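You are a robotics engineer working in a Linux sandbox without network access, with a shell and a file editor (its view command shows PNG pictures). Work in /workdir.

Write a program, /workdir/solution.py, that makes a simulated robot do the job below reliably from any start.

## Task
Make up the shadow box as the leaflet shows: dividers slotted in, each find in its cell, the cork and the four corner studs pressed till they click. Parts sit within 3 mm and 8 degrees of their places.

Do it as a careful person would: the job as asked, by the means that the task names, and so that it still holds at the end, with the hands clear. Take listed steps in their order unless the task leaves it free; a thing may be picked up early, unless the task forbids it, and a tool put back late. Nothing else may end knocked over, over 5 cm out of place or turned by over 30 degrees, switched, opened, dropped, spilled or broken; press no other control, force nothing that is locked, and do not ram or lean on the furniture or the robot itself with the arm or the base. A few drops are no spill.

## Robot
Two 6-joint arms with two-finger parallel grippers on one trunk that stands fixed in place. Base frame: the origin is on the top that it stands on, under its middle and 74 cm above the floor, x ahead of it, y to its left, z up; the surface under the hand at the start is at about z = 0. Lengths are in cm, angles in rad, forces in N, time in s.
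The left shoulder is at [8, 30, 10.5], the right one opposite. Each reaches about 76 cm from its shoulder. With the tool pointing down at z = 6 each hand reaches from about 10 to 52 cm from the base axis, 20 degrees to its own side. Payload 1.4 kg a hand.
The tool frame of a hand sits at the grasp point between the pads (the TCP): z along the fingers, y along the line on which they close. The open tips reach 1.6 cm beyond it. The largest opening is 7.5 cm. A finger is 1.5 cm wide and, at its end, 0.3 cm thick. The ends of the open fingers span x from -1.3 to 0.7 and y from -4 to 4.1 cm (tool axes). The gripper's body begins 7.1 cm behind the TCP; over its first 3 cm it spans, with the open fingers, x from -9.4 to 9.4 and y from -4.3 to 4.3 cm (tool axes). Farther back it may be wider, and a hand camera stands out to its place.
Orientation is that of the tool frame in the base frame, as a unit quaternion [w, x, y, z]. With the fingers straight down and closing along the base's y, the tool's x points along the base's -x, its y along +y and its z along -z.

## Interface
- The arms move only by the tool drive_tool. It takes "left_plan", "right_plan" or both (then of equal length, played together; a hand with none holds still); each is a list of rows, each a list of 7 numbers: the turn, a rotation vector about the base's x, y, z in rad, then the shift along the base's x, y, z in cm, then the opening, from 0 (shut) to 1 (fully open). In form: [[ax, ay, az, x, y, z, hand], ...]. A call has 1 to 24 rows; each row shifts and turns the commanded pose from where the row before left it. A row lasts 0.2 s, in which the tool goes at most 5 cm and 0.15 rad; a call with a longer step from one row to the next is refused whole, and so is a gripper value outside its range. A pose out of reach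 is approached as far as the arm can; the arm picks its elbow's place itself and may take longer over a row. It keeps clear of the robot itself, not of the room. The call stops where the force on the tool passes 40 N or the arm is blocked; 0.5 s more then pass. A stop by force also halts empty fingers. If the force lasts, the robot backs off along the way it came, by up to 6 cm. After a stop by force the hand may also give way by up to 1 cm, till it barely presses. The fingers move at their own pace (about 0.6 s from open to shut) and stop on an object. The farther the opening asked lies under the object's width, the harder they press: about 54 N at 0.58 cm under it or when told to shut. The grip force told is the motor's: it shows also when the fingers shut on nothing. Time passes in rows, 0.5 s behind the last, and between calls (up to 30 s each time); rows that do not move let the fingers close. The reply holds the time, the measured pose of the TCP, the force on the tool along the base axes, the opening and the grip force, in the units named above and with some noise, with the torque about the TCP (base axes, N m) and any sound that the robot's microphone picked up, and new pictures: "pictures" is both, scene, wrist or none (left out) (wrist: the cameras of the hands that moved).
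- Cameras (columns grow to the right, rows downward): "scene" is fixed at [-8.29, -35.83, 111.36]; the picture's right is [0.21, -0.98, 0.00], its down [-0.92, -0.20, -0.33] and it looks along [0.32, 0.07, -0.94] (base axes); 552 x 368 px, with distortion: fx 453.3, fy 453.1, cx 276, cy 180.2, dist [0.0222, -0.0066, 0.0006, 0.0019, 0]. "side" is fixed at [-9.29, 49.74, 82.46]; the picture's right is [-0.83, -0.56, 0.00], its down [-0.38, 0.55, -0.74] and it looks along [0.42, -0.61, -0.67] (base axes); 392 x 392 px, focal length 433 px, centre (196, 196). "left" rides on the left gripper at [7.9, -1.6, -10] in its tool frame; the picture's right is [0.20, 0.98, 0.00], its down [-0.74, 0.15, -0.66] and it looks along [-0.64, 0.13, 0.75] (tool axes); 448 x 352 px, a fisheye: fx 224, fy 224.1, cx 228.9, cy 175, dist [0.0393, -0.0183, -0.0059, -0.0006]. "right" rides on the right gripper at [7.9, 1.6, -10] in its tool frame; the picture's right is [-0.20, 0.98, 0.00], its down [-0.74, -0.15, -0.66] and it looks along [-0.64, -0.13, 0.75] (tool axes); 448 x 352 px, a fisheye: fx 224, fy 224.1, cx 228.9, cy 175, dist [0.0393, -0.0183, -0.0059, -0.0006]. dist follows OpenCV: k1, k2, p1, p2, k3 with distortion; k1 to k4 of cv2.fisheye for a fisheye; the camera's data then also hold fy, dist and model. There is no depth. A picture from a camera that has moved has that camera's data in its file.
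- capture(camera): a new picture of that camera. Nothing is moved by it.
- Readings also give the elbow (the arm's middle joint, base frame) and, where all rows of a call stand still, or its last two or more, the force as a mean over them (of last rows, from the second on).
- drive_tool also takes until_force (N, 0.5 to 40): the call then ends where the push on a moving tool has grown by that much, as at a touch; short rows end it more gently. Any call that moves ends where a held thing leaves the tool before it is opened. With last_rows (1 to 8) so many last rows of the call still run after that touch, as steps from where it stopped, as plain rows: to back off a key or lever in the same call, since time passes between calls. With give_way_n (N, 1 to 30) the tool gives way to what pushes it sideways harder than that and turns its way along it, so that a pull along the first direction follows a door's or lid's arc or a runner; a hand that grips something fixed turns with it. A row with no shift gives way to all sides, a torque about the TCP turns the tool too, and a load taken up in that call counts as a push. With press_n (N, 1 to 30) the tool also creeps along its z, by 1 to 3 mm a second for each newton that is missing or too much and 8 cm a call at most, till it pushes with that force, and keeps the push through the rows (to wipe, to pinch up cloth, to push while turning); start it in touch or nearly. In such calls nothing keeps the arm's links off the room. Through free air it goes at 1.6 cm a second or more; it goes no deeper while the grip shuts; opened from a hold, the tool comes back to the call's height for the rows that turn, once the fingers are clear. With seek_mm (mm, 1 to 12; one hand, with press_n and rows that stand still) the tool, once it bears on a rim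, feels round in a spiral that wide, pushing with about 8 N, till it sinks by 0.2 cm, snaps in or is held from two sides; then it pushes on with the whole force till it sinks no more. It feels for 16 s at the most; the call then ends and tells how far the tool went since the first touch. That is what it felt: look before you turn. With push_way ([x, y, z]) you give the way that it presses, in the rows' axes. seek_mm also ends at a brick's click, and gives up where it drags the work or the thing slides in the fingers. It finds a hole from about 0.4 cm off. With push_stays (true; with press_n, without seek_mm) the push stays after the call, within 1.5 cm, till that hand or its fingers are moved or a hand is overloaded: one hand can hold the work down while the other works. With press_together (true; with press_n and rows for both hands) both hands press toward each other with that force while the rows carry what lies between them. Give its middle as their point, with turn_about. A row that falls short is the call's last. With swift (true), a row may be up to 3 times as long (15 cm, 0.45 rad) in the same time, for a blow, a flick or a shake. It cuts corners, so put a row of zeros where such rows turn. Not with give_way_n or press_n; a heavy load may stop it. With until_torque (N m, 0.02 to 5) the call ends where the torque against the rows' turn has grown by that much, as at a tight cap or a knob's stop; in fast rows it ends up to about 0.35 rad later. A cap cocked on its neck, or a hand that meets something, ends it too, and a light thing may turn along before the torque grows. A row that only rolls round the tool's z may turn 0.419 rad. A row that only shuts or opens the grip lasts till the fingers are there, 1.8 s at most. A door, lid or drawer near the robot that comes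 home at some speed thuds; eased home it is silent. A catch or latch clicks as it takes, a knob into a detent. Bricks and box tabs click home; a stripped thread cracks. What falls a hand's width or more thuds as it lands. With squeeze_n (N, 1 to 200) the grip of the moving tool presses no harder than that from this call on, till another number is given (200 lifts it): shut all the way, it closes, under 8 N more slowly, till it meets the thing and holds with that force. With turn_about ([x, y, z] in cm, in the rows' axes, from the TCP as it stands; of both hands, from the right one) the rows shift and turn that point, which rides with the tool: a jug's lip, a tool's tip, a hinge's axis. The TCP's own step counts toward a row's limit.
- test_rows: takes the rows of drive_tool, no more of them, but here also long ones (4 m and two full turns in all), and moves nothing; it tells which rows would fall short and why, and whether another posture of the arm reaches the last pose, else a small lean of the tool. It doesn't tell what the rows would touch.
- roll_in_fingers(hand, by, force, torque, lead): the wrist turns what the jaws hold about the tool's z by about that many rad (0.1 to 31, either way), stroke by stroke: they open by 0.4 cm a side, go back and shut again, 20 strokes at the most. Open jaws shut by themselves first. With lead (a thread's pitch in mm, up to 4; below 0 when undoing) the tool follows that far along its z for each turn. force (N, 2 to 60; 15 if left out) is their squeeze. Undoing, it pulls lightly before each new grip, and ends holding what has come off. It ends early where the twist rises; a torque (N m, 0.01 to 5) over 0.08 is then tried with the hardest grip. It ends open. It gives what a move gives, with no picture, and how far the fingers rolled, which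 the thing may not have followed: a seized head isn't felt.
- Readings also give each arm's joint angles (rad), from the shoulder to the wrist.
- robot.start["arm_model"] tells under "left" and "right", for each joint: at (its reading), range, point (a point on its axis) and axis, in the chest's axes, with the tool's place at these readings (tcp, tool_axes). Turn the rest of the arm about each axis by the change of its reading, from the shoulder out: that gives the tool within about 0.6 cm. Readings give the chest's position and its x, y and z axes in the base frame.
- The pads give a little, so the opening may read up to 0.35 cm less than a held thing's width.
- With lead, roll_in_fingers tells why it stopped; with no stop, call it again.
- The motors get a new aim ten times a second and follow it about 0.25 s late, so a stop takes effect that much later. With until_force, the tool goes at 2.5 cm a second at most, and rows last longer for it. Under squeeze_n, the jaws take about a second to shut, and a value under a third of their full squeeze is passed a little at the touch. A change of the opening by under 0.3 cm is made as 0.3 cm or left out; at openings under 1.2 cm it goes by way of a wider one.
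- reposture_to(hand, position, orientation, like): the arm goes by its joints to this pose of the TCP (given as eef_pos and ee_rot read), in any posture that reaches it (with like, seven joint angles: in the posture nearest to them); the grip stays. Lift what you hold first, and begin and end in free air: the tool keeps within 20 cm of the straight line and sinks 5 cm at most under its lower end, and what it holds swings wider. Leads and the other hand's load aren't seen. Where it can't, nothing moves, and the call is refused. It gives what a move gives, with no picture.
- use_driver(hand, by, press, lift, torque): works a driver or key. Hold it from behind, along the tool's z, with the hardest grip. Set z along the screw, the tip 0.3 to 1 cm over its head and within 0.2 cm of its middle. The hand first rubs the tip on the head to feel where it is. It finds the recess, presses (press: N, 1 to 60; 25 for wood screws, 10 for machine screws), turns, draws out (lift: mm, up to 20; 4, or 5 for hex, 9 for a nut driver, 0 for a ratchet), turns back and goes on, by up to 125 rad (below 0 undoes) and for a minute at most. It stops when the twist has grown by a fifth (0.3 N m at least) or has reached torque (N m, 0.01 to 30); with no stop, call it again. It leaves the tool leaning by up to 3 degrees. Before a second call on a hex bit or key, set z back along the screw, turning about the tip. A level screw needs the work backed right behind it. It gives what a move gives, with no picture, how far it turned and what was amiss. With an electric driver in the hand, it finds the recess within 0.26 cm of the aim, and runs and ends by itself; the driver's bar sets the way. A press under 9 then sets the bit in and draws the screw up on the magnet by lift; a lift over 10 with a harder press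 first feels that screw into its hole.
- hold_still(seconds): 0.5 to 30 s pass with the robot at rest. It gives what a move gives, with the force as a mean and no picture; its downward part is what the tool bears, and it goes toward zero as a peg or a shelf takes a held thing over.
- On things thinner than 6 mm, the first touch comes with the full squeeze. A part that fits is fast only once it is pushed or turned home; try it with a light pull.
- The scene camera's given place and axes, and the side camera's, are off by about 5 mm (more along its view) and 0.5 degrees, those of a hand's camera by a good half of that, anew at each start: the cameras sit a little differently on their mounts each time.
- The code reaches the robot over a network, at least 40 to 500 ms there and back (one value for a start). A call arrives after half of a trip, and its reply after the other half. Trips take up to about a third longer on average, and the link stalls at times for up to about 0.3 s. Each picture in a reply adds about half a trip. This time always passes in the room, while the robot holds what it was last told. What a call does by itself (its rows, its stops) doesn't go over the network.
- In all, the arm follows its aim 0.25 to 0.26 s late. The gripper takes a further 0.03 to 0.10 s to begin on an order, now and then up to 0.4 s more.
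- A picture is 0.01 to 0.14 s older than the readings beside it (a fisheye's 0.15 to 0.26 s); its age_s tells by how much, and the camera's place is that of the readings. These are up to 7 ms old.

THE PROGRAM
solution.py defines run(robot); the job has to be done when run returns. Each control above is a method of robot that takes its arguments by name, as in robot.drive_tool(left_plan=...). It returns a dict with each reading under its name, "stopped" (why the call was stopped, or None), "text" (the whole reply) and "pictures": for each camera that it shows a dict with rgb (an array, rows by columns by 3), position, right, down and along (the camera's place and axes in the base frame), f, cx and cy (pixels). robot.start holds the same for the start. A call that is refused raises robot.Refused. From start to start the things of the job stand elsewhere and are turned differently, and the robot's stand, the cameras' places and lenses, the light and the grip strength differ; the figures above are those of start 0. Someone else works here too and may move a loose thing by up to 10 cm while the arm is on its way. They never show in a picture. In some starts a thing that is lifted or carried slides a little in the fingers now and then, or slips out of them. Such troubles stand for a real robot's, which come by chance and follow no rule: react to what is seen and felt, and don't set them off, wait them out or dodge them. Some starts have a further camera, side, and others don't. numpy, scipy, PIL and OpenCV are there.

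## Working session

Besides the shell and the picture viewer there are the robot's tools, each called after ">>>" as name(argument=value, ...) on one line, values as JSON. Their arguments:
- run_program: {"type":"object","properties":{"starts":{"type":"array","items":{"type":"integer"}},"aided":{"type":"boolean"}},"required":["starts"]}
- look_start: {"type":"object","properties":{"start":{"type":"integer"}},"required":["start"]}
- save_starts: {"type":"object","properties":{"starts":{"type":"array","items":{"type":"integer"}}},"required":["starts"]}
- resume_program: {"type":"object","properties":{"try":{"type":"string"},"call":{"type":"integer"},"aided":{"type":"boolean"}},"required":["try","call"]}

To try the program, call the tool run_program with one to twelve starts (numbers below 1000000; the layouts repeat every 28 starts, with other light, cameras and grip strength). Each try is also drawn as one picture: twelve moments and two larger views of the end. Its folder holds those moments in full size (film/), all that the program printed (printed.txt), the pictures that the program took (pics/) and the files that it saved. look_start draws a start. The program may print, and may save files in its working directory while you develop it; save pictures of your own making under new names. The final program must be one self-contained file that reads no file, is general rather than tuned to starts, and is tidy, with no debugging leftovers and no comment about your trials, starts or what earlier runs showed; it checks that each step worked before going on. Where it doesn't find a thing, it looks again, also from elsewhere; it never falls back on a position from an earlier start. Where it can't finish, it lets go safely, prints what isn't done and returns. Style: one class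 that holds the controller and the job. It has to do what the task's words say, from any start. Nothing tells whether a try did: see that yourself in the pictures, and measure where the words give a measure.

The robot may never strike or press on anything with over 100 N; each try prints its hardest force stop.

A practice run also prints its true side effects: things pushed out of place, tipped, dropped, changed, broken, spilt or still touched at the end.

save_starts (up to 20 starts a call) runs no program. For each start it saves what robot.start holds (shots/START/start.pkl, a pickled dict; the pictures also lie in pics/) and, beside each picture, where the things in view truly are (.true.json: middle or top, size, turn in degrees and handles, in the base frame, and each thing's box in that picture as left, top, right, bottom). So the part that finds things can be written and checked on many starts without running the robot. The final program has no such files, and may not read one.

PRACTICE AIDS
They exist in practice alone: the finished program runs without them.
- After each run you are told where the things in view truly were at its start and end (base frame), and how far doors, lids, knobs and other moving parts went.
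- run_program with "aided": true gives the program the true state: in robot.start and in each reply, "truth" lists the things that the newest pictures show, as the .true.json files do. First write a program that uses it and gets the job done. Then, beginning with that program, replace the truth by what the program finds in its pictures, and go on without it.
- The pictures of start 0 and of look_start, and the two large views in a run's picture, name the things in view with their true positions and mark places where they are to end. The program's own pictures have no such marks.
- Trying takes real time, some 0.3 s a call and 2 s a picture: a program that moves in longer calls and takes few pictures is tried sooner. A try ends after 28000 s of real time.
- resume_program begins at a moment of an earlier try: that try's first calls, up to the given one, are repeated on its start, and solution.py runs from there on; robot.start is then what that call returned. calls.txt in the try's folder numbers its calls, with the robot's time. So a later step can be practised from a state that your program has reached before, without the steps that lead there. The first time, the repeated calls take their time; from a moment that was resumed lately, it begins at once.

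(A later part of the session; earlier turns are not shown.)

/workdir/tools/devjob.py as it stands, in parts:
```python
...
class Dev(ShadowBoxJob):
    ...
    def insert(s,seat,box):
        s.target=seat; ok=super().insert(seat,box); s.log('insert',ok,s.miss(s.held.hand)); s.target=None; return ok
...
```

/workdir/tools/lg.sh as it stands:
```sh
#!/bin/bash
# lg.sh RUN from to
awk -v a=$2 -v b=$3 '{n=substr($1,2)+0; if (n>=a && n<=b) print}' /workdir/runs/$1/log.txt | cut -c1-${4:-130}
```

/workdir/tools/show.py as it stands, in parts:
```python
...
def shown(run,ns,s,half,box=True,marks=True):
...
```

```bash
cd /workdir; tools/lg.sh 024_start75 440 545 112 | grep -v "box share\|settle\|glide ease\|press 6 \|press 12 \|press 18" | cut -d' ' -f1,3- | head -64; cd tools; cat > /tmp/s.py <<'E'
import sys; sys.path.insert(0,'/workdir/tools')
from show import *
ims=shown('024_start75',[445,447,449,468,478,490,501,523],5,32,box=False)
cv2.imwrite('/workdir/v/a.png',np.vstack([np.hstack(ims[:4]),np.hstack(ims[4:])]))
E
python /tmp/s.py
```

```text
#440  measure corner stud 0.92 [0.04 0.10 0.03 -0.00]
#442  glide feel_table  err [-0.15 -0.00 0.38] F [-2 1 5] 
#442  table -0.17
#446  close True 1.18 59.8 [0.03 -0.00 0.04]
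#447  glide rise  err [-0.03 0.06 -0.70] F [0 0 -2] 
#447  held merit 0.96 n 12 [-0.26 -0.01 -0.29] [0 71 -0] SLID 
#447 pick True
#447   deliver -> False
#447 SET_DOWN
#449  held merit 1.00 n 12 [-0.00 -0.01 0.00] [0 0 -0] SLID 
#451  glide feel_table  err [-0.02 -0.08 0.72] F [-1 -1 5] 
#451  table 0.17
#454  glide rise  err [-0.01 0.12 -0.57] F [0 1 -0] 
#454   set_down -> True
#454 PLAN corner stud left lean 10 cost 1.6 w1.2/3.2 lead 0 gap 14.2 from [41 28] to [34 23] 
#456  measure corner stud 0.95 [0.24 -0.11 0.05 -0.00]
#458  glide feel_table  err [-0.09 0.08 0.40] F [0 -1 4] 
#458  table -0.15
#463  close True 1.15 60.5 [-0.12 0.00 -0.01]
#464  glide rise  err [-0.07 0.07 -0.69] F [-0 -0 -1] 
#464  held merit 0.30 n 5 [0.00 0.00 0.00] [0 0 0]  
#464 pick True
#466  held merit 0.24 n 6 [0.00 0.00 0.00] [0 0 0]  
#468  held merit 0.61 n 12 [0.10 -0.00 0.25] [-0 -34 0] SLID miss [0.08 0.01 0.73] -4
#471  glide insert  err [0.04 0.02 0.20] F [1 -1 3] miss [-0.01 -0.04 -0.25] -3
#475  glide press 24 err [-0.28 0.03 -0.48] F [-0 0 24] miss [0.21 0.20 -0.68] -1
#476  glide press 29 err [-0.37 0.02 -0.81] F [-1 1 28] miss [0.29 0.28 -1.01] -2
#478  held merit 0.77 n 12 [-0.09 0.00 0.01] [0 0 -0] SLID miss [-0.08 -0.07 -0.29] -0
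#483  glide insert  err [0.16 0.09 0.24] F [2 -0 3] miss [-0.06 -0.18 -0.21] 2
#487  glide press 24 err [-0.02 0.06 -0.34] F [0 0 24] miss [0.05 -0.02 -0.54] 0
#488  glide press 29 err [-0.25 0.05 -0.72] F [1 1 27] miss [0.22 0.16 -0.92] -2
#490  held merit 0.81 n 11 [-0.36 0.00 0.05] [-0 0 -0] SLID miss [-0.44 -0.22 -0.29] -2
#493  glide insert  err [-0.06 -0.00 0.76] F [1 0 6] miss [0.11 0.05 0.31] -4
#494  WIGGLE insert miss [0.14 0.00 0.31] 0
#498  glide press 24 err [-0.44 -0.08 -0.09] F [-0 1 26] miss [0.32 0.36 -0.29] 3
#499  glide press 29 err [-0.34 -0.11 -0.47] F [-1 -0 28] miss [0.23 0.33 -0.67] 2
#501  held merit 0.69 n 9 [-0.33 -0.00 0.05] [-0 0 -0] SLID miss [-0.46 0.01 0.01] 4
#506  glide insert  err [0.08 0.01 0.51] F [2 -0 6] miss [-0.13 -0.07 0.06] -1
#510  glide press 24 err [-0.10 0.04 -0.16] F [-2 1 24] miss [0.02 0.05 -0.35] -1
#511  glide press 29 err [-0.24 0.14 -0.45] F [-0 1 28] miss [0.21 0.08 -0.66] 1
#513  held merit 0.80 n 10 [-0.12 -0.00 -0.31] [0 -53 0] SLID miss [-0.24 0.01 0.32] -3
#516  glide insert  err [0.09 -0.05 0.69] F [1 -1 7] miss [-0.11 0.04 0.24] 1
#520  glide press 24 err [-0.13 0.00 0.07] F [-0 0 26] miss [0.08 0.17 -0.12] -0
#521  glide press 29 err [-0.00 -0.05 -0.31] F [-1 1 28] miss [-0.05 0.11 -0.50] -3
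#523  held merit 0.63 n 8 [0.35 -0.00 -0.03] [0 0 -0] SLID miss [0.25 -0.03 0.23] -4
#527  glide insert  err [0.10 -0.00 0.84] F [0 -1 6] miss [-0.09 -0.15 0.39] 3
#528  WIGGLE insert miss [-0.13 -0.15 0.38] 4
#528  BLOCKED excess -0.18 miss [0.02 -0.13 0.56] 4
#529  held merit 0.85 n 11 [0.00 -0.00 -0.00] [-0 -0 -0]  miss [0.05 -0.15 0.53] 4
#532  glide insert  err [0.06 -0.04 0.68] F [1 -0 7] miss [0.07 -0.01 0.49] -2
#533  WIGGLE insert miss [0.07 -0.01 0.49] 2
#533  BLOCKED excess -0.07 miss [0.07 -0.01 0.49] 2
#534  held merit 0.74 n 9 [-0.13 0.01 0.01] [-0 -0 0]  miss [-0.09 0.02 0.49] -1
#538  glide insert  err [0.03 0.07 0.70] F [0 -2 6] miss [-0.11 -0.08 0.51] 2
#539  WIGGLE insert miss [-0.14 -0.05 0.50] -2
#539  BLOCKED excess -0.06 miss [-0.14 -0.05 0.50] -2
#540  held merit 0.66 n 8 [-0.06 -0.00 0.01] [-0 -0 0]  miss [-0.20 -0.07 0.50] -0
#542  glide insert  err [-0.03 0.08 0.63] F [2 -1 8] miss [0.17 0.05 0.44] -0
#543  WIGGLE insert miss [0.17 0.05 0.43] 1
#543  BLOCKED excess -0.13 miss [0.17 0.05 0.43] 1
#544  held merit 0.64 n 9 [0.25 0.00 0.56] [0 20 -0] SLID miss [0.36 0.05 -0.15] 0
```

View /workdir/v/a.png

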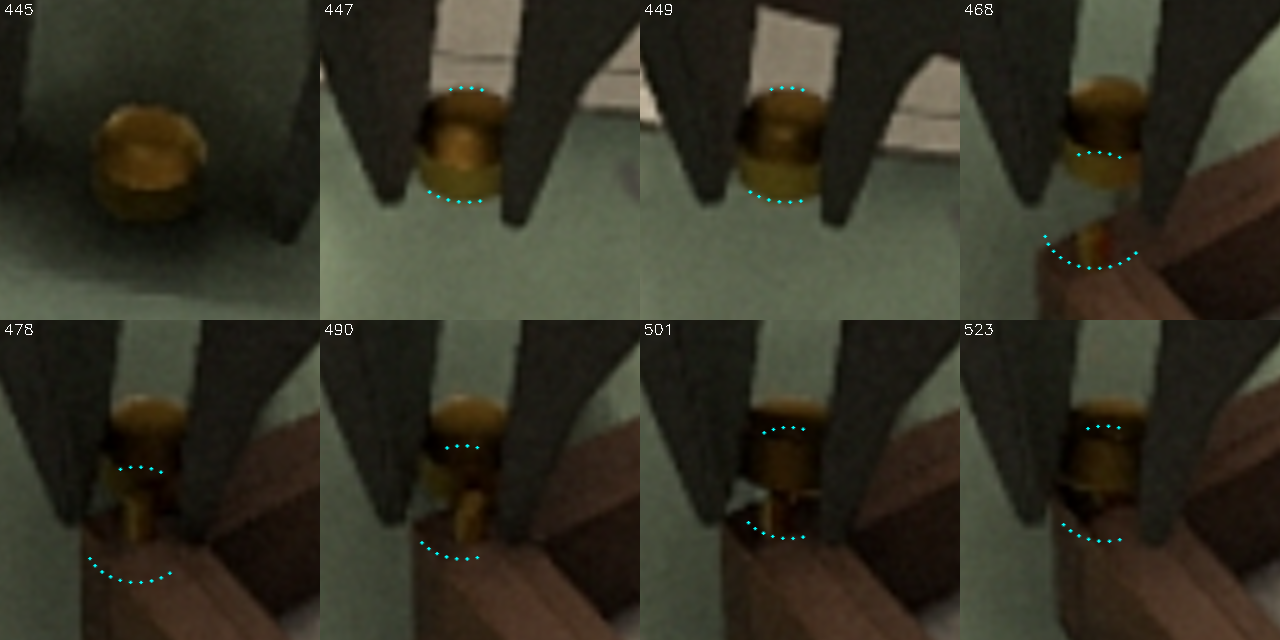

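```bash
cd /workdir; wc -l src/*.py; cat src/m_job.py
```

```text
   104 src/a_geometry.py
   128 src/b_arm.py
   103 src/c_models.py
   146 src/d_vision.py
   226 src/e_things.py
   194 src/f_search.py
   417 src/m_job.py
    99 src/n_find.py
   122 src/o_plan.py
   137 src/p_pick.py
   218 src/q_put.py
   102 src/r_work.py
  1996 total
# ------------------------------------------------------------------------------------ the controller

# The calibration state: per arm ten joint errors and the camera's [shift, turn] on its mount; then the box.
ERRORS = {"left": slice(0, 10), "right": slice(16, 26)}
MOUNT = {"left": slice(10, 16), "right": slice(26, 32)}
BOX_STATE = slice(32, 36)  # x, y, yaw, z
STATE_SPREAD = np.array(([0.03] * 6 + [0.015] * 4 + [0.2, 0.2, 0.45] + [0.005] * 3) * 2 + [1.5, 1.5, 0.06, 0.05])
ARM_NOISE = np.array([0.05] * 3 + [0.003] * 3)  # what the arm's model leaves unexplained, at the tool
CLEAR_HEIGHT = 5.2  # above everything that lies on the table
PARKED_HEIGHT = 40  # the least height of a parked tool
CARRY_HEIGHT = 5.9  # of a carried part's bottom
TAPS = [(0, 0), (0, 0), (0.07, 0), (-0.07, 0), (0, 0.07), (0, -0.07), (0.14, 0), (-0.14, 0), (0.09, 0.09), (-0.09, -0.09),
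        (0.09, -0.09), (-0.09, 0.09)]  # where to try a seat, along the fingers' width and across it
UNREACHABLE = 100  # the cost of a stance that can't be taken
GLIMPSED, FOUND = 0.3, 0.5  # the least ratings of a part seen from afar and from near by


def cheapest(plans):
    return min(filter(None, plans), key=lambda plan: plan.cost, default=None)


class ShadowBoxJob:
    """Controls the two arms and does the job."""

    def __init__(self, robot):
        self.robot, self.reply = robot, robot.start
        self.aim = {hand: self.reading(hand) for hand in HANDS}
        self.grip = {hand: min(FULL_OPENING, self.reply[hand + "_opening"]) for hand in HANDS}
        self.state, self.covariance = np.zeros(len(STATE_SPREAD)), np.diag(STATE_SPREAD ** 2)
        self.lag = {hand: np.zeros(6) for hand in HANDS}  # how far the joints come to rest short of their aim
        self.held = None  # the part in the fingers, its hand and its pose in the tool's axes
        self.lenses = {hand: lens_of(self.reply["pictures"][hand]) for hand in HANDS}
        self.views = []  # the latest pictures of all the table
        self.parts = [Record(kind=kind, pose=None, seat=None, confirmed=False) for kind in KINDS for _ in kind.goals]
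        self.shunned = []  # (hand, joint angles, price) of stances that didn't work
        self.stances = {}  # those worked out for the plan in the making
        self.mirages = []  # (kind, spot) where a part seemed to be and wasn't
        self.leaflet = self.table = self.rack = None

    # ---- where things are

    def reading(self, hand):
        return pose_from_reading(self.reply[hand + "_eef_pos"], self.reply[hand + "_ee_rot"])

    def angles(self, hand):
        """The joint angles by the motors, worked out from the finer reading of the tool's pose."""
        q = joints_for(hand, self.reading(hand))
        return np.delete(self.reply[hand + "_joint angles"], 2) if q is None else q

    def links(self, hand, q=None, state=None):
        q, state = self.angles(hand) if q is None else q, self.state if state is None else state
        return forward(hand, q + joint_errors(state[ERRORS[hand]], q))

    def tool(self, hand, q=None, state=None):
        """The true pose of the tool."""
        return self.links(hand, q, state)[3]

    def mount(self, hand, state=None):
        """The camera's pose in the tool's axes."""
        return nudged(CAMERA[hand], (self.state if state is None else state)[MOUNT[hand]])

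    def camera(self, hand, q=None, state=None):
        return self.tool(hand, q, state) @ self.mount(hand, state)

    def box(self, state=None):
        return flat_pose(*(self.state if state is None else state)[BOX_STATE])

    def angles_for(self, hand, T):
        """The motor angles that truly bring the tool to this pose, or None."""
        q = joints_for(hand, T)
        if q is None:
            return None
        errors = self.state[ERRORS[hand]]
        return q - joint_errors(errors, q - joint_errors(errors, q))

    def place_of(self, part):
        """Where a part stands, loose or in the box; None while it is held or not found."""
        return part.pose if part.seat is None else self.box() @ part.seat

    def in_box(self, where):
        return (abs(offset(self.box(), where)[:2]) < (BOX_LENGTH, BOX_WIDTH)).all()

    def obstacles(self, but=None):
        """The models and poses of what lies on the table."""
        found = [(BOX, self.box()), (RACK, self.rack), (FEET, np.eye(4))]
        found += [(part.kind.solid, self.place_of(part)) for part in self.parts if part is not but]
        return [(solid, where) for solid, where in found if where is not None]

    def gap_to_things(self, points, but=None):
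        """Each point's distance from the nearest thing on the table, up to a few cm."""
        gaps = np.full(len(points), 6.0)
        for solid, where in self.obstacles(but):
            local = apply(inverse(where), points)
            if norm(local, axis=1).min() < solid.reach + 6:
                gaps = np.minimum(gaps, distance_to(solid, local))
        return gaps

    def clearance(self, hand, q, other_q=None, loaded=True):
        """The arm's least distance from the leaflet, the table's edge, the rest of the robot and things below."""
        links = self.links(hand, q)
        arm = link_spheres(links)
        spheres = np.vstack([arm, finger_spheres(links)])
        low = arm[arm[:, 2] - arm[:, 3] < CLEAR_HEIGHT]
        gaps = [body_gaps(links) + 2 * (np.arange(len(FIXED_SPHERES) + 5) >= len(FIXED_SPHERES))]
        if loaded and self.held and self.held.hand == hand:
            load = apply(links[3] @ self.held.pose, np.c_[np.linspace(-1, 1, 7) * self.held.part.kind.radius, np.zeros((7, 2))])
            spheres = np.vstack([spheres, np.c_[load + (0, 0, 1), np.ones(7)]])
            low = np.vstack([low, np.c_[load, np.full(7, 0.6)][load[:, 2] < CLEAR_HEIGHT]])
            gaps.append(sphere_gaps(spheres[-7:], FIXED_SPHERES))
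        centres, radii = spheres[:, :3], spheres[:, 3]
        gaps += [leaflet_gap(apply(inverse(self.leaflet), centres)) - radii - 1,
                 (self.table[:, 2] - centres[:, :2] @ self.table[:, :2].T).min(1) - radii,
                 sphere_gaps(spheres, link_spheres(self.links(OTHER[hand], other_q))) - 1]
        if len(low):
            gaps.append(np.minimum(low[:, 2], self.gap_to_things(low[:, :3])) - low[:, 3])
        return min(gap.min() for gap in gaps)

    # ---- moving

    def rows_through(self, hand, poses, step=4.9, turn_step=0.148):
        """The rows that lead from the hand's aim through these poses of its readings."""
        rows, last = [], self.aim[hand]
        for T in poses:
            turn, shift = turn_of(T @ inverse(last)), T[:3, 3] - last[:3, 3]
            count = int(max(norm(turn) / turn_step, norm(shift) / step)) + 1
            rows += [[*(turn / count).tolist(), *(shift / count).tolist(), self.grip[hand] / FULL_OPENING]] * count
            last = T
        return rows

    def drive(self, hand, poses=(), grip=None, still=0, step=4.9, picture=False, **options):
        """Command the tool through these poses of its readings, at most step a row. Tells whether all rows ran."""
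        self.grip[hand] = self.grip[hand] if grip is None else float(np.clip(grip, 0, FULL_OPENING))
        rows = self.rows_through(hand, poses, step)
        rows += [[0.0] * 6 + [self.grip[hand] / FULL_OPENING]] * max(still, not rows)
        while rows:
            batch, rows = rows[:24], rows[24:]
            shown = {"pictures": "wrist"} if picture and not rows else {}
            self.reply = self.robot.drive_tool(**{hand + "_plan": batch}, **shown, **options)
            if self.reply["stopped"] or "out of reach" in self.reply["text"]:
                self.aim[hand] = self.reading(hand)
                return False
        self.aim[hand] = poses[-1] if len(poses) else self.aim[hand]
        return True

    def in_reach(self, hand, path):
        """Whether the robot would take the arm through these joint angles."""
        some = [path[i] for i in np.unique(np.linspace(0, len(path) - 1, 24).round().astype(int))]
        rows = self.rows_through(hand, [forward(hand, q)[3] for q in some], np.inf, np.inf)
        return "fall short" not in self.robot.test_rows(**{hand + "_plan": rows})["text"]

    def leg(self, hand, start, goal):
        """Joint angles, one set a row, that lead from start to goal with the tool's height changing evenly."""
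        ends = [forward(hand, q)[3] for q in (start, goal)]
        probes = [forward(hand, start + (goal - start) * share)[3] for share in np.linspace(0, 1, 7)]
        steps = np.array([offset(a, b) for a, b in zip(probes, probes[1:])])
        count = int(6 * max(norm(steps[:, :3], axis=1).max() / 4, norm(steps[:, 3:], axis=1).max() / 0.14)) + 1
        shares = np.clip((np.arange(count + 1) + 0.5) / count, 0, 1)
        path = []
        for share in shares[:-1]:
            q = start + (goal - start) * share
            T = forward(hand, q)[3]
            dip = ends[0][2, 3] + (ends[1][2, 3] - ends[0][2, 3]) * share - T[2, 3]
            lifted = joints_for(hand, raised(T, dip)) if dip > 0 and T[2, 3] < 16 else q
            path.append(lifted if joint_margin(lifted) > 0.01 else q)
        return path + [goal]

    def route(self, hand, start, goal, onward):
        """A clear path between two sets of joint angles, drawn in toward the shoulder where need be, or None."""
        def drawn_in(q, roll):
            return np.array([q[0], -0.12, 1.85, 1.41, np.pi / 2, roll])

        needed = min(0.0, self.clearance(hand, start), self.clearance(hand, goal)) - 0.3
        middle = (start + goal) / 2
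        for stops in ([], [drawn_in(middle, middle[5])], [drawn_in(start, start[5])], [drawn_in(goal, goal[5])],
                      [drawn_in(start, start[5]), drawn_in(goal, goal[5])],
                      [np.r_[start[0], 0.1, 1.6, 1.2, np.pi / 2, start[5]], np.r_[goal[0], 0.1, 1.6, 1.2, np.pi / 2, goal[5]]]):
            corners = [start, *stops, goal]
            path = [q for a, b in zip(corners, corners[1:]) for q in self.leg(hand, a, b)]
            if all(self.clearance(hand, q) > needed for q in path) and self.in_reach(hand, [*path, *onward]):
                return path
        return None

    def travel(self, hand, goal, onward=(), grip=None, **options):
        """Take the arm through free air to these joint angles, if it can go on to those onward. Tells whether it got there."""
        if grip is not None and grip < self.grip[hand] - 0.3:
            self.drive(hand, grip=grip)
        path = self.route(hand, self.angles(hand), goal, onward)
        return path is not None and self.drive(hand, [forward(hand, q)[3] for q in path], grip, **options)

    def park(self, hand):
        """Fold the arm up out of the other's way."""
        if self.reading(hand)[2, 3] > PARKED_HEIGHT:
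            return True
        return any(self.clearance(hand, q) > 0 and self.travel(hand, q)
                   for q in (PARKED + [azimuth, 0, 0, 0, 0, 0] for azimuth in (-0.3, 0, 0.4, -0.8)))

    def glide(self, hand, T, push=0.0, **options):
        """Move straight to a true pose of the tool, allowing for the joints' lag, and aim beyond it to push down there."""
        q = self.angles_for(hand, T)
        if q is None:
            return False
        _, slope = linearised(lambda angles: apply(self.tool(hand, angles), (0, 0, TIP))[2:], q)
        return self.drive(hand, [forward(hand, q + self.lag[hand] - push * slope[0] / JOINT_STIFFNESS)[3]], **options)

    def settle(self, hand, T, tolerance, lever=0.0, upright=0.6, run_up=0.8):
        """Bring the tool to a true pose within tolerance, also at lever from it; a miss in height counts by upright.

        The joints' friction leaves them short by an amount that depends on their way, so each try comes down
        on the pose in the same way, with every joint moving, and corrects the aim by what the last one missed.
        """
        goal, above = self.angles_for(hand, T), self.angles_for(hand, raised(T, run_up))
        if goal is None or above is None:
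            return False
        way = np.where(above - goal < -0.003, -1, 1) * np.maximum(abs(above - goal), 0.014)
        for attempt in range(5):
            aim = goal + self.lag[hand]
            if not self.drive(hand, [forward(hand, aim + way * share)[3] for share in (1, 1, 0.45, 0)], still=2):
                if self.reply["stopped"]:
                    return False
                self.drive(hand, [forward(hand, aim)[3]], still=2)
                return norm(offset(T, self.tool(hand))[:3]) < 0.5 + tolerance
            self.lag[hand] = np.clip(self.lag[hand] + (goal - self.angles(hand)) * (0.7 if attempt > 1 else 1), -0.04, 0.04)
            here = self.tool(hand)
            if norm([*(here[:3, 3] - T[:3, 3]) * (1, 1, upright), lever * turn_of(here @ inverse(T))[2]]) < tolerance * (1 + attempt / 4):
                break
        return True

    # ---- looking

    def view_of(self, name, picture):
        """A picture with what is needed to measure in it."""
        hand = name if name in HANDS else None
        view = Record(hand=hand, image=picture["rgb"].astype(np.float32), lens=lens_of(picture), gripper=None)
        view.tones = colours(view.image)
        if hand:
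            view.q = self.angles(hand)
            view.camera = self.camera(hand)
            view.gripper = inverse(self.mount(hand)), self.reply[hand + "_opening"]
        else:
            view.camera = pose_from_axes(picture["position"], [picture[axis] for axis in ("right", "down", "along")])
        arms = [link_spheres(self.links(side))[~HAND_SPHERES | (side != hand)] for side in HANDS]
        view.clear = clear_pixels(view.lens, view.camera, np.vstack([FIXED_SPHERES, *arms]), view.gripper)
        return view

    def look(self, name):
        """A new picture, or the one that came with the last move."""
        pictures = self.reply.get("pictures") or {}
        picture = pictures.pop(name, None) or self.robot.capture(camera=name)["pictures"][name]
        return self.view_of(name, picture)

    def look_from(self, hand, q, grip=None, onward=()):
        return self.look(hand) if self.travel(hand, q, onward, grip=grip, still=2, picture=True) else None

    def viewpoints(self, hand, heights):
        """Joint angles all round the arm from which its camera looks down on the table."""
        found = []
        side = -1 if hand == "left" else 1
        for azimuth in np.arange(-90, 106, 15) * DEG * side:
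            for radius in (22, 29, 36, 42):
                place = SHOULDER[hand][:2] + radius * np.array([np.cos(azimuth), np.sin(azimuth)])
                for yaw, lean in ((0, 0), (-50, -10), (50, -10), (-95, -20), (95, -20)):
                    options = (self.angles_for(hand, tool_pose((*place, z), azimuth + yaw * DEG, lean * DEG)) for z in heights)
                    q = next((q for q in options if joint_margin(q) > 0.07), None)
                    if q is not None and self.clearance(hand, q) > 2 and guard_gap(q, FULL_OPENING) > 1:
                        found.append(q)
        return found

    def shows(self, camera, view, points):
        """How well a camera at this pose, masked like the view, shows each point: 0 (not) to 1 (near, from above)."""
        local = apply(inverse(camera), points)
        distance = norm(local, axis=1)
        visible = sample(view.clear, project(view.lens, local)[None])[0] > 200
        return visible * np.clip((camera[2, 3] / distance - 0.5) * 4, 0, 1) * np.clip((55 - distance) / 15, 0, 1)

    def blank_view(self, hand, opening=FULL_OPENING):
        """The lens of a hand's camera and what the gripper leaves of its picture."""
        lens = self.lenses[hand]
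        return Record(lens=lens, clear=clear_pixels(lens, np.eye(4), np.empty((0, 4)), (inverse(self.mount(hand)), opening)))

    def sweep(self, centre=None):
        """Picture all the table that the arms reach, or the part of it round a place. Returns the views."""
        spots = GRID[::3, ::3].reshape(-1, 2)
        spots = np.c_[spots, np.zeros(len(spots))]
        nearest = np.min([norm(spots[:, :2] - SHOULDER[hand][:2], axis=1) for hand in HANDS], 0)
        behind = apply(inverse(self.leaflet), spots)
        spots = spots[(nearest > 8) & (nearest < 64) & (spots[:, 0] > -4) & (behind[:, 0] < np.where(abs(behind[:, 1]) < 21, 0, 14))
                      & ((self.table[:, 2] - spots[:, :2] @ self.table[:, :2].T).min(1) > 5)]
        if centre is not None:
            spots = spots[norm(spots[:, :2] - centre[:2, 3], axis=1) < 14]
        options = []
        for hand in HANDS:
            blank = self.blank_view(hand)
            options += [(hand, q, self.shows(self.camera(hand, q), blank, spots)) for q in self.viewpoints(hand, (14.5, 13, 11))]
        wanted, chosen = np.ones(len(spots)), []
        while options and len(chosen) < 14:
            best = max(options, key=lambda option: option[2] @ wanted)
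            if best[2] @ wanted < min(10, len(spots) / 20):
                break
            chosen.append(best)
            wanted *= 1 - 0.9 * best[2]
        lower_first = sorted(HANDS, key=lambda hand: self.reading(hand)[2, 3] > PARKED_HEIGHT)
        return [view for hand in lower_first for view in self.tour(hand, [q for side, q, _ in chosen if side == hand])]

    def tour(self, hand, stops):
        """Pictures from each of these joint angles, the nearest first."""
        views, stops = [], list(stops)
        if stops:
            self.park(OTHER[hand])
        while stops:
            stops.sort(key=lambda q: norm(q - self.angles(hand)))
            views.append(self.look_from(hand, stops.pop(0), FULL_OPENING))
        return [view for view in views if view]

    # ---- calibration

    def learn(self, clues):
        self.state, self.covariance = estimate(self.state, self.covariance, clues, self.state)

    def finger_clue(self, hand):
        """Where the camera sits on its mount, from the open fingers, which stand still in its pictures."""
        views = [view for view in self.views if view.hand == hand and view.gripper[1] > FULL_OPENING - 0.1]
        image = np.median([view.image for view in views], 0)
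        steady = Record(image=image, lens=views[0].lens, clear=np.full(image.shape[:2], 255, np.uint8))
        found = fit(steady, OPEN_FINGERS, inverse(CAMERA[hand]), [0.3] * 3 + [0.005] * 3, (8, 6, 4, 3, 2, 1.5))
        trust = found.information * (found.share > 0.6)
        return lambda state: offset(found.pose, inverse(self.mount(hand, state))), trust

    def fit_box(self, view, others=(), flipped=False):
        """Fit the box in a hand's picture. The result also holds the clue that this gives on the state."""
        def expected(state):
            return inverse(self.camera(view.hand, view.q, state)) @ self.box(state)

        guess = expected(self.state)
        _, J = linearised(lambda state: offset(guess, expected(state)), self.state)
        from_tool = inverse(self.tool(view.hand, view.q)) @ self.box()
        _, K = linearised(lambda step: offset(from_tool, nudged(np.eye(4), step) @ from_tool), np.zeros(6))
        noise = K @ np.diag(ARM_NOISE ** 2) @ K.T
        spread = J @ self.covariance @ J.T + noise
        doubt = np.sqrt(np.trace(spread[:3, :3]) + 100 * np.trace(spread[3:, 3:]))
        guess, fits = guess @ flat_pose(0, 0, np.pi * flipped), []
        draws = np.random.default_rng(0).multivariate_normal(np.zeros(6), spread, int(6 * np.sqrt(spread[2, 2]))) * 1.3
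        for step in [np.zeros(6), *draws, *-draws]:
            starts = scan(view, BOX, nudged(guess, step), min(11, 2 * doubt), np.arange(-10, 11, 2.5) * DEG, 0.4) if doubt > 0.5 else []
            fits += [fit(view, BOX, guess, spread * 4, (8, 8, 6, 6, 5, 4, 3, 2, 1.5), start, others)
                     for start in starts[:2 if fits else 1 + round(doubt)] or [guess]]
            found = max(fits, key=lambda each: each.count * each.share)
            if found.share > 0.55 or doubt < 1.5:
                break
        trust = np.linalg.inv(np.linalg.inv(found.information + 1e-3 * np.eye(6)) * 4 + noise)
        found.clue = lambda state: offset(found.pose, expected(state)), trust
        found.good = found.share > 0.55 and found.count > 70
        return found

    def box_views(self, hand, count):
        """Joint angles, unlike each other, from which the hand's camera sees much of the box."""
        points = apply(self.box(), CELL_POINTS)
        blank = self.blank_view(hand)
        options = [(self.shows(camera, blank, points).mean() * min(1.0, 26 / norm(camera[:3, 3] - points.mean(0))), q)
                   for q in self.viewpoints(hand, (9, 7.5)) for camera in [self.camera(hand, q)]]
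        chosen = []
        while options and len(chosen) < count:
            chosen.append(max(options, key=lambda o: o[0] * min([1.5] + [norm(o[1] - q) for q in chosen]) ** 0.5)[1])
        return chosen

    def calibrate(self, close):
        """Work out each arm's errors and the box's pose from pictures of the fingers and of the box, close ones first.

        Tells whether the box stood still from the first close view to the last and both hands saw it well.
        """
        box = find_box(close)
        mean, covariance = np.r_[np.zeros(BOX_STATE.start), box[:2, 3], yaw_of(box), 0], np.diag(STATE_SPREAD ** 2)
        fingers = [self.finger_clue(hand) for hand in HANDS]
        self.state, self.covariance = estimate(mean, covariance, fingers, mean)
        if sum(self.fit_box(view, flipped=True).count - self.fit_box(view).count for view in self.best_of_box(close)[:4]) > 0:
            mean[BOX_STATE][2] += np.pi
            self.state[BOX_STATE][2] += np.pi
        clues = {}
        for view in self.best_of_box(close) * 2 + self.best_of_box([view for view in self.views if view.hand]):
            found = None if id(view) in clues else self.fit_box(view)
            if found and found.good and (any(view is each for each in close) or surprise(found.clue, self.state) < 150):
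                clues[id(view)] = found.clue
                self.state, self.covariance = estimate(mean, covariance, fingers + list(clues.values()), self.state)
        for view in self.views:
            if view.hand:
                view.camera = self.camera(view.hand, view.q)
        agreeing = [id(view) in clues and surprise(clues[id(view)], self.state) < 60 for view in close]
        return agreeing[0] and agreeing[-1] and {view.hand for view, good in zip(close, agreeing) if good} == set(HANDS)

    def best_of_box(self, views):
        """The views that show a fair part of the box, the best first."""
        points = apply(self.box(), CELL_POINTS)
        rated = [(self.shows(view.camera, view, points).mean(), view) for view in views]
        return [view for share, view in sorted(rated, key=lambda pair: -pair[0]) if share > 0.2]

    def map_room(self):
        self.leaflet = find_leaflet(self.views)
        self.table = table_edge(self.views)

    def survey(self):
        """Find the leaflet, the table, the box and the parts, and calibrate both arms."""
        self.views = [self.look(name) for name in list(self.reply["pictures"])]
        self.map_room()
        box = find_box(self.views)
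        self.state[BOX_STATE] = *box[:2, 3], yaw_of(box), 0
        self.views += self.sweep()
        box = find_box(self.views)
        self.state[BOX_STATE] = *box[:2, 3], yaw_of(box), 0
        for _ in range(3):
            right, left = (self.box_views(hand, 4) for hand in ("right", "left"))
            close = self.tour("right", right[:1]) + self.tour("right", right[1:]) + self.tour("left", left) + self.tour("right", right[:1])
            self.views += close
            if self.calibrate(close):
                break
        self.map_room()
        self.views = [view for view in self.views if view.hand]
        self.rack = find_rack(self.views, self.open_table(GRID, 4))
        self.take_stock(self.views)
```

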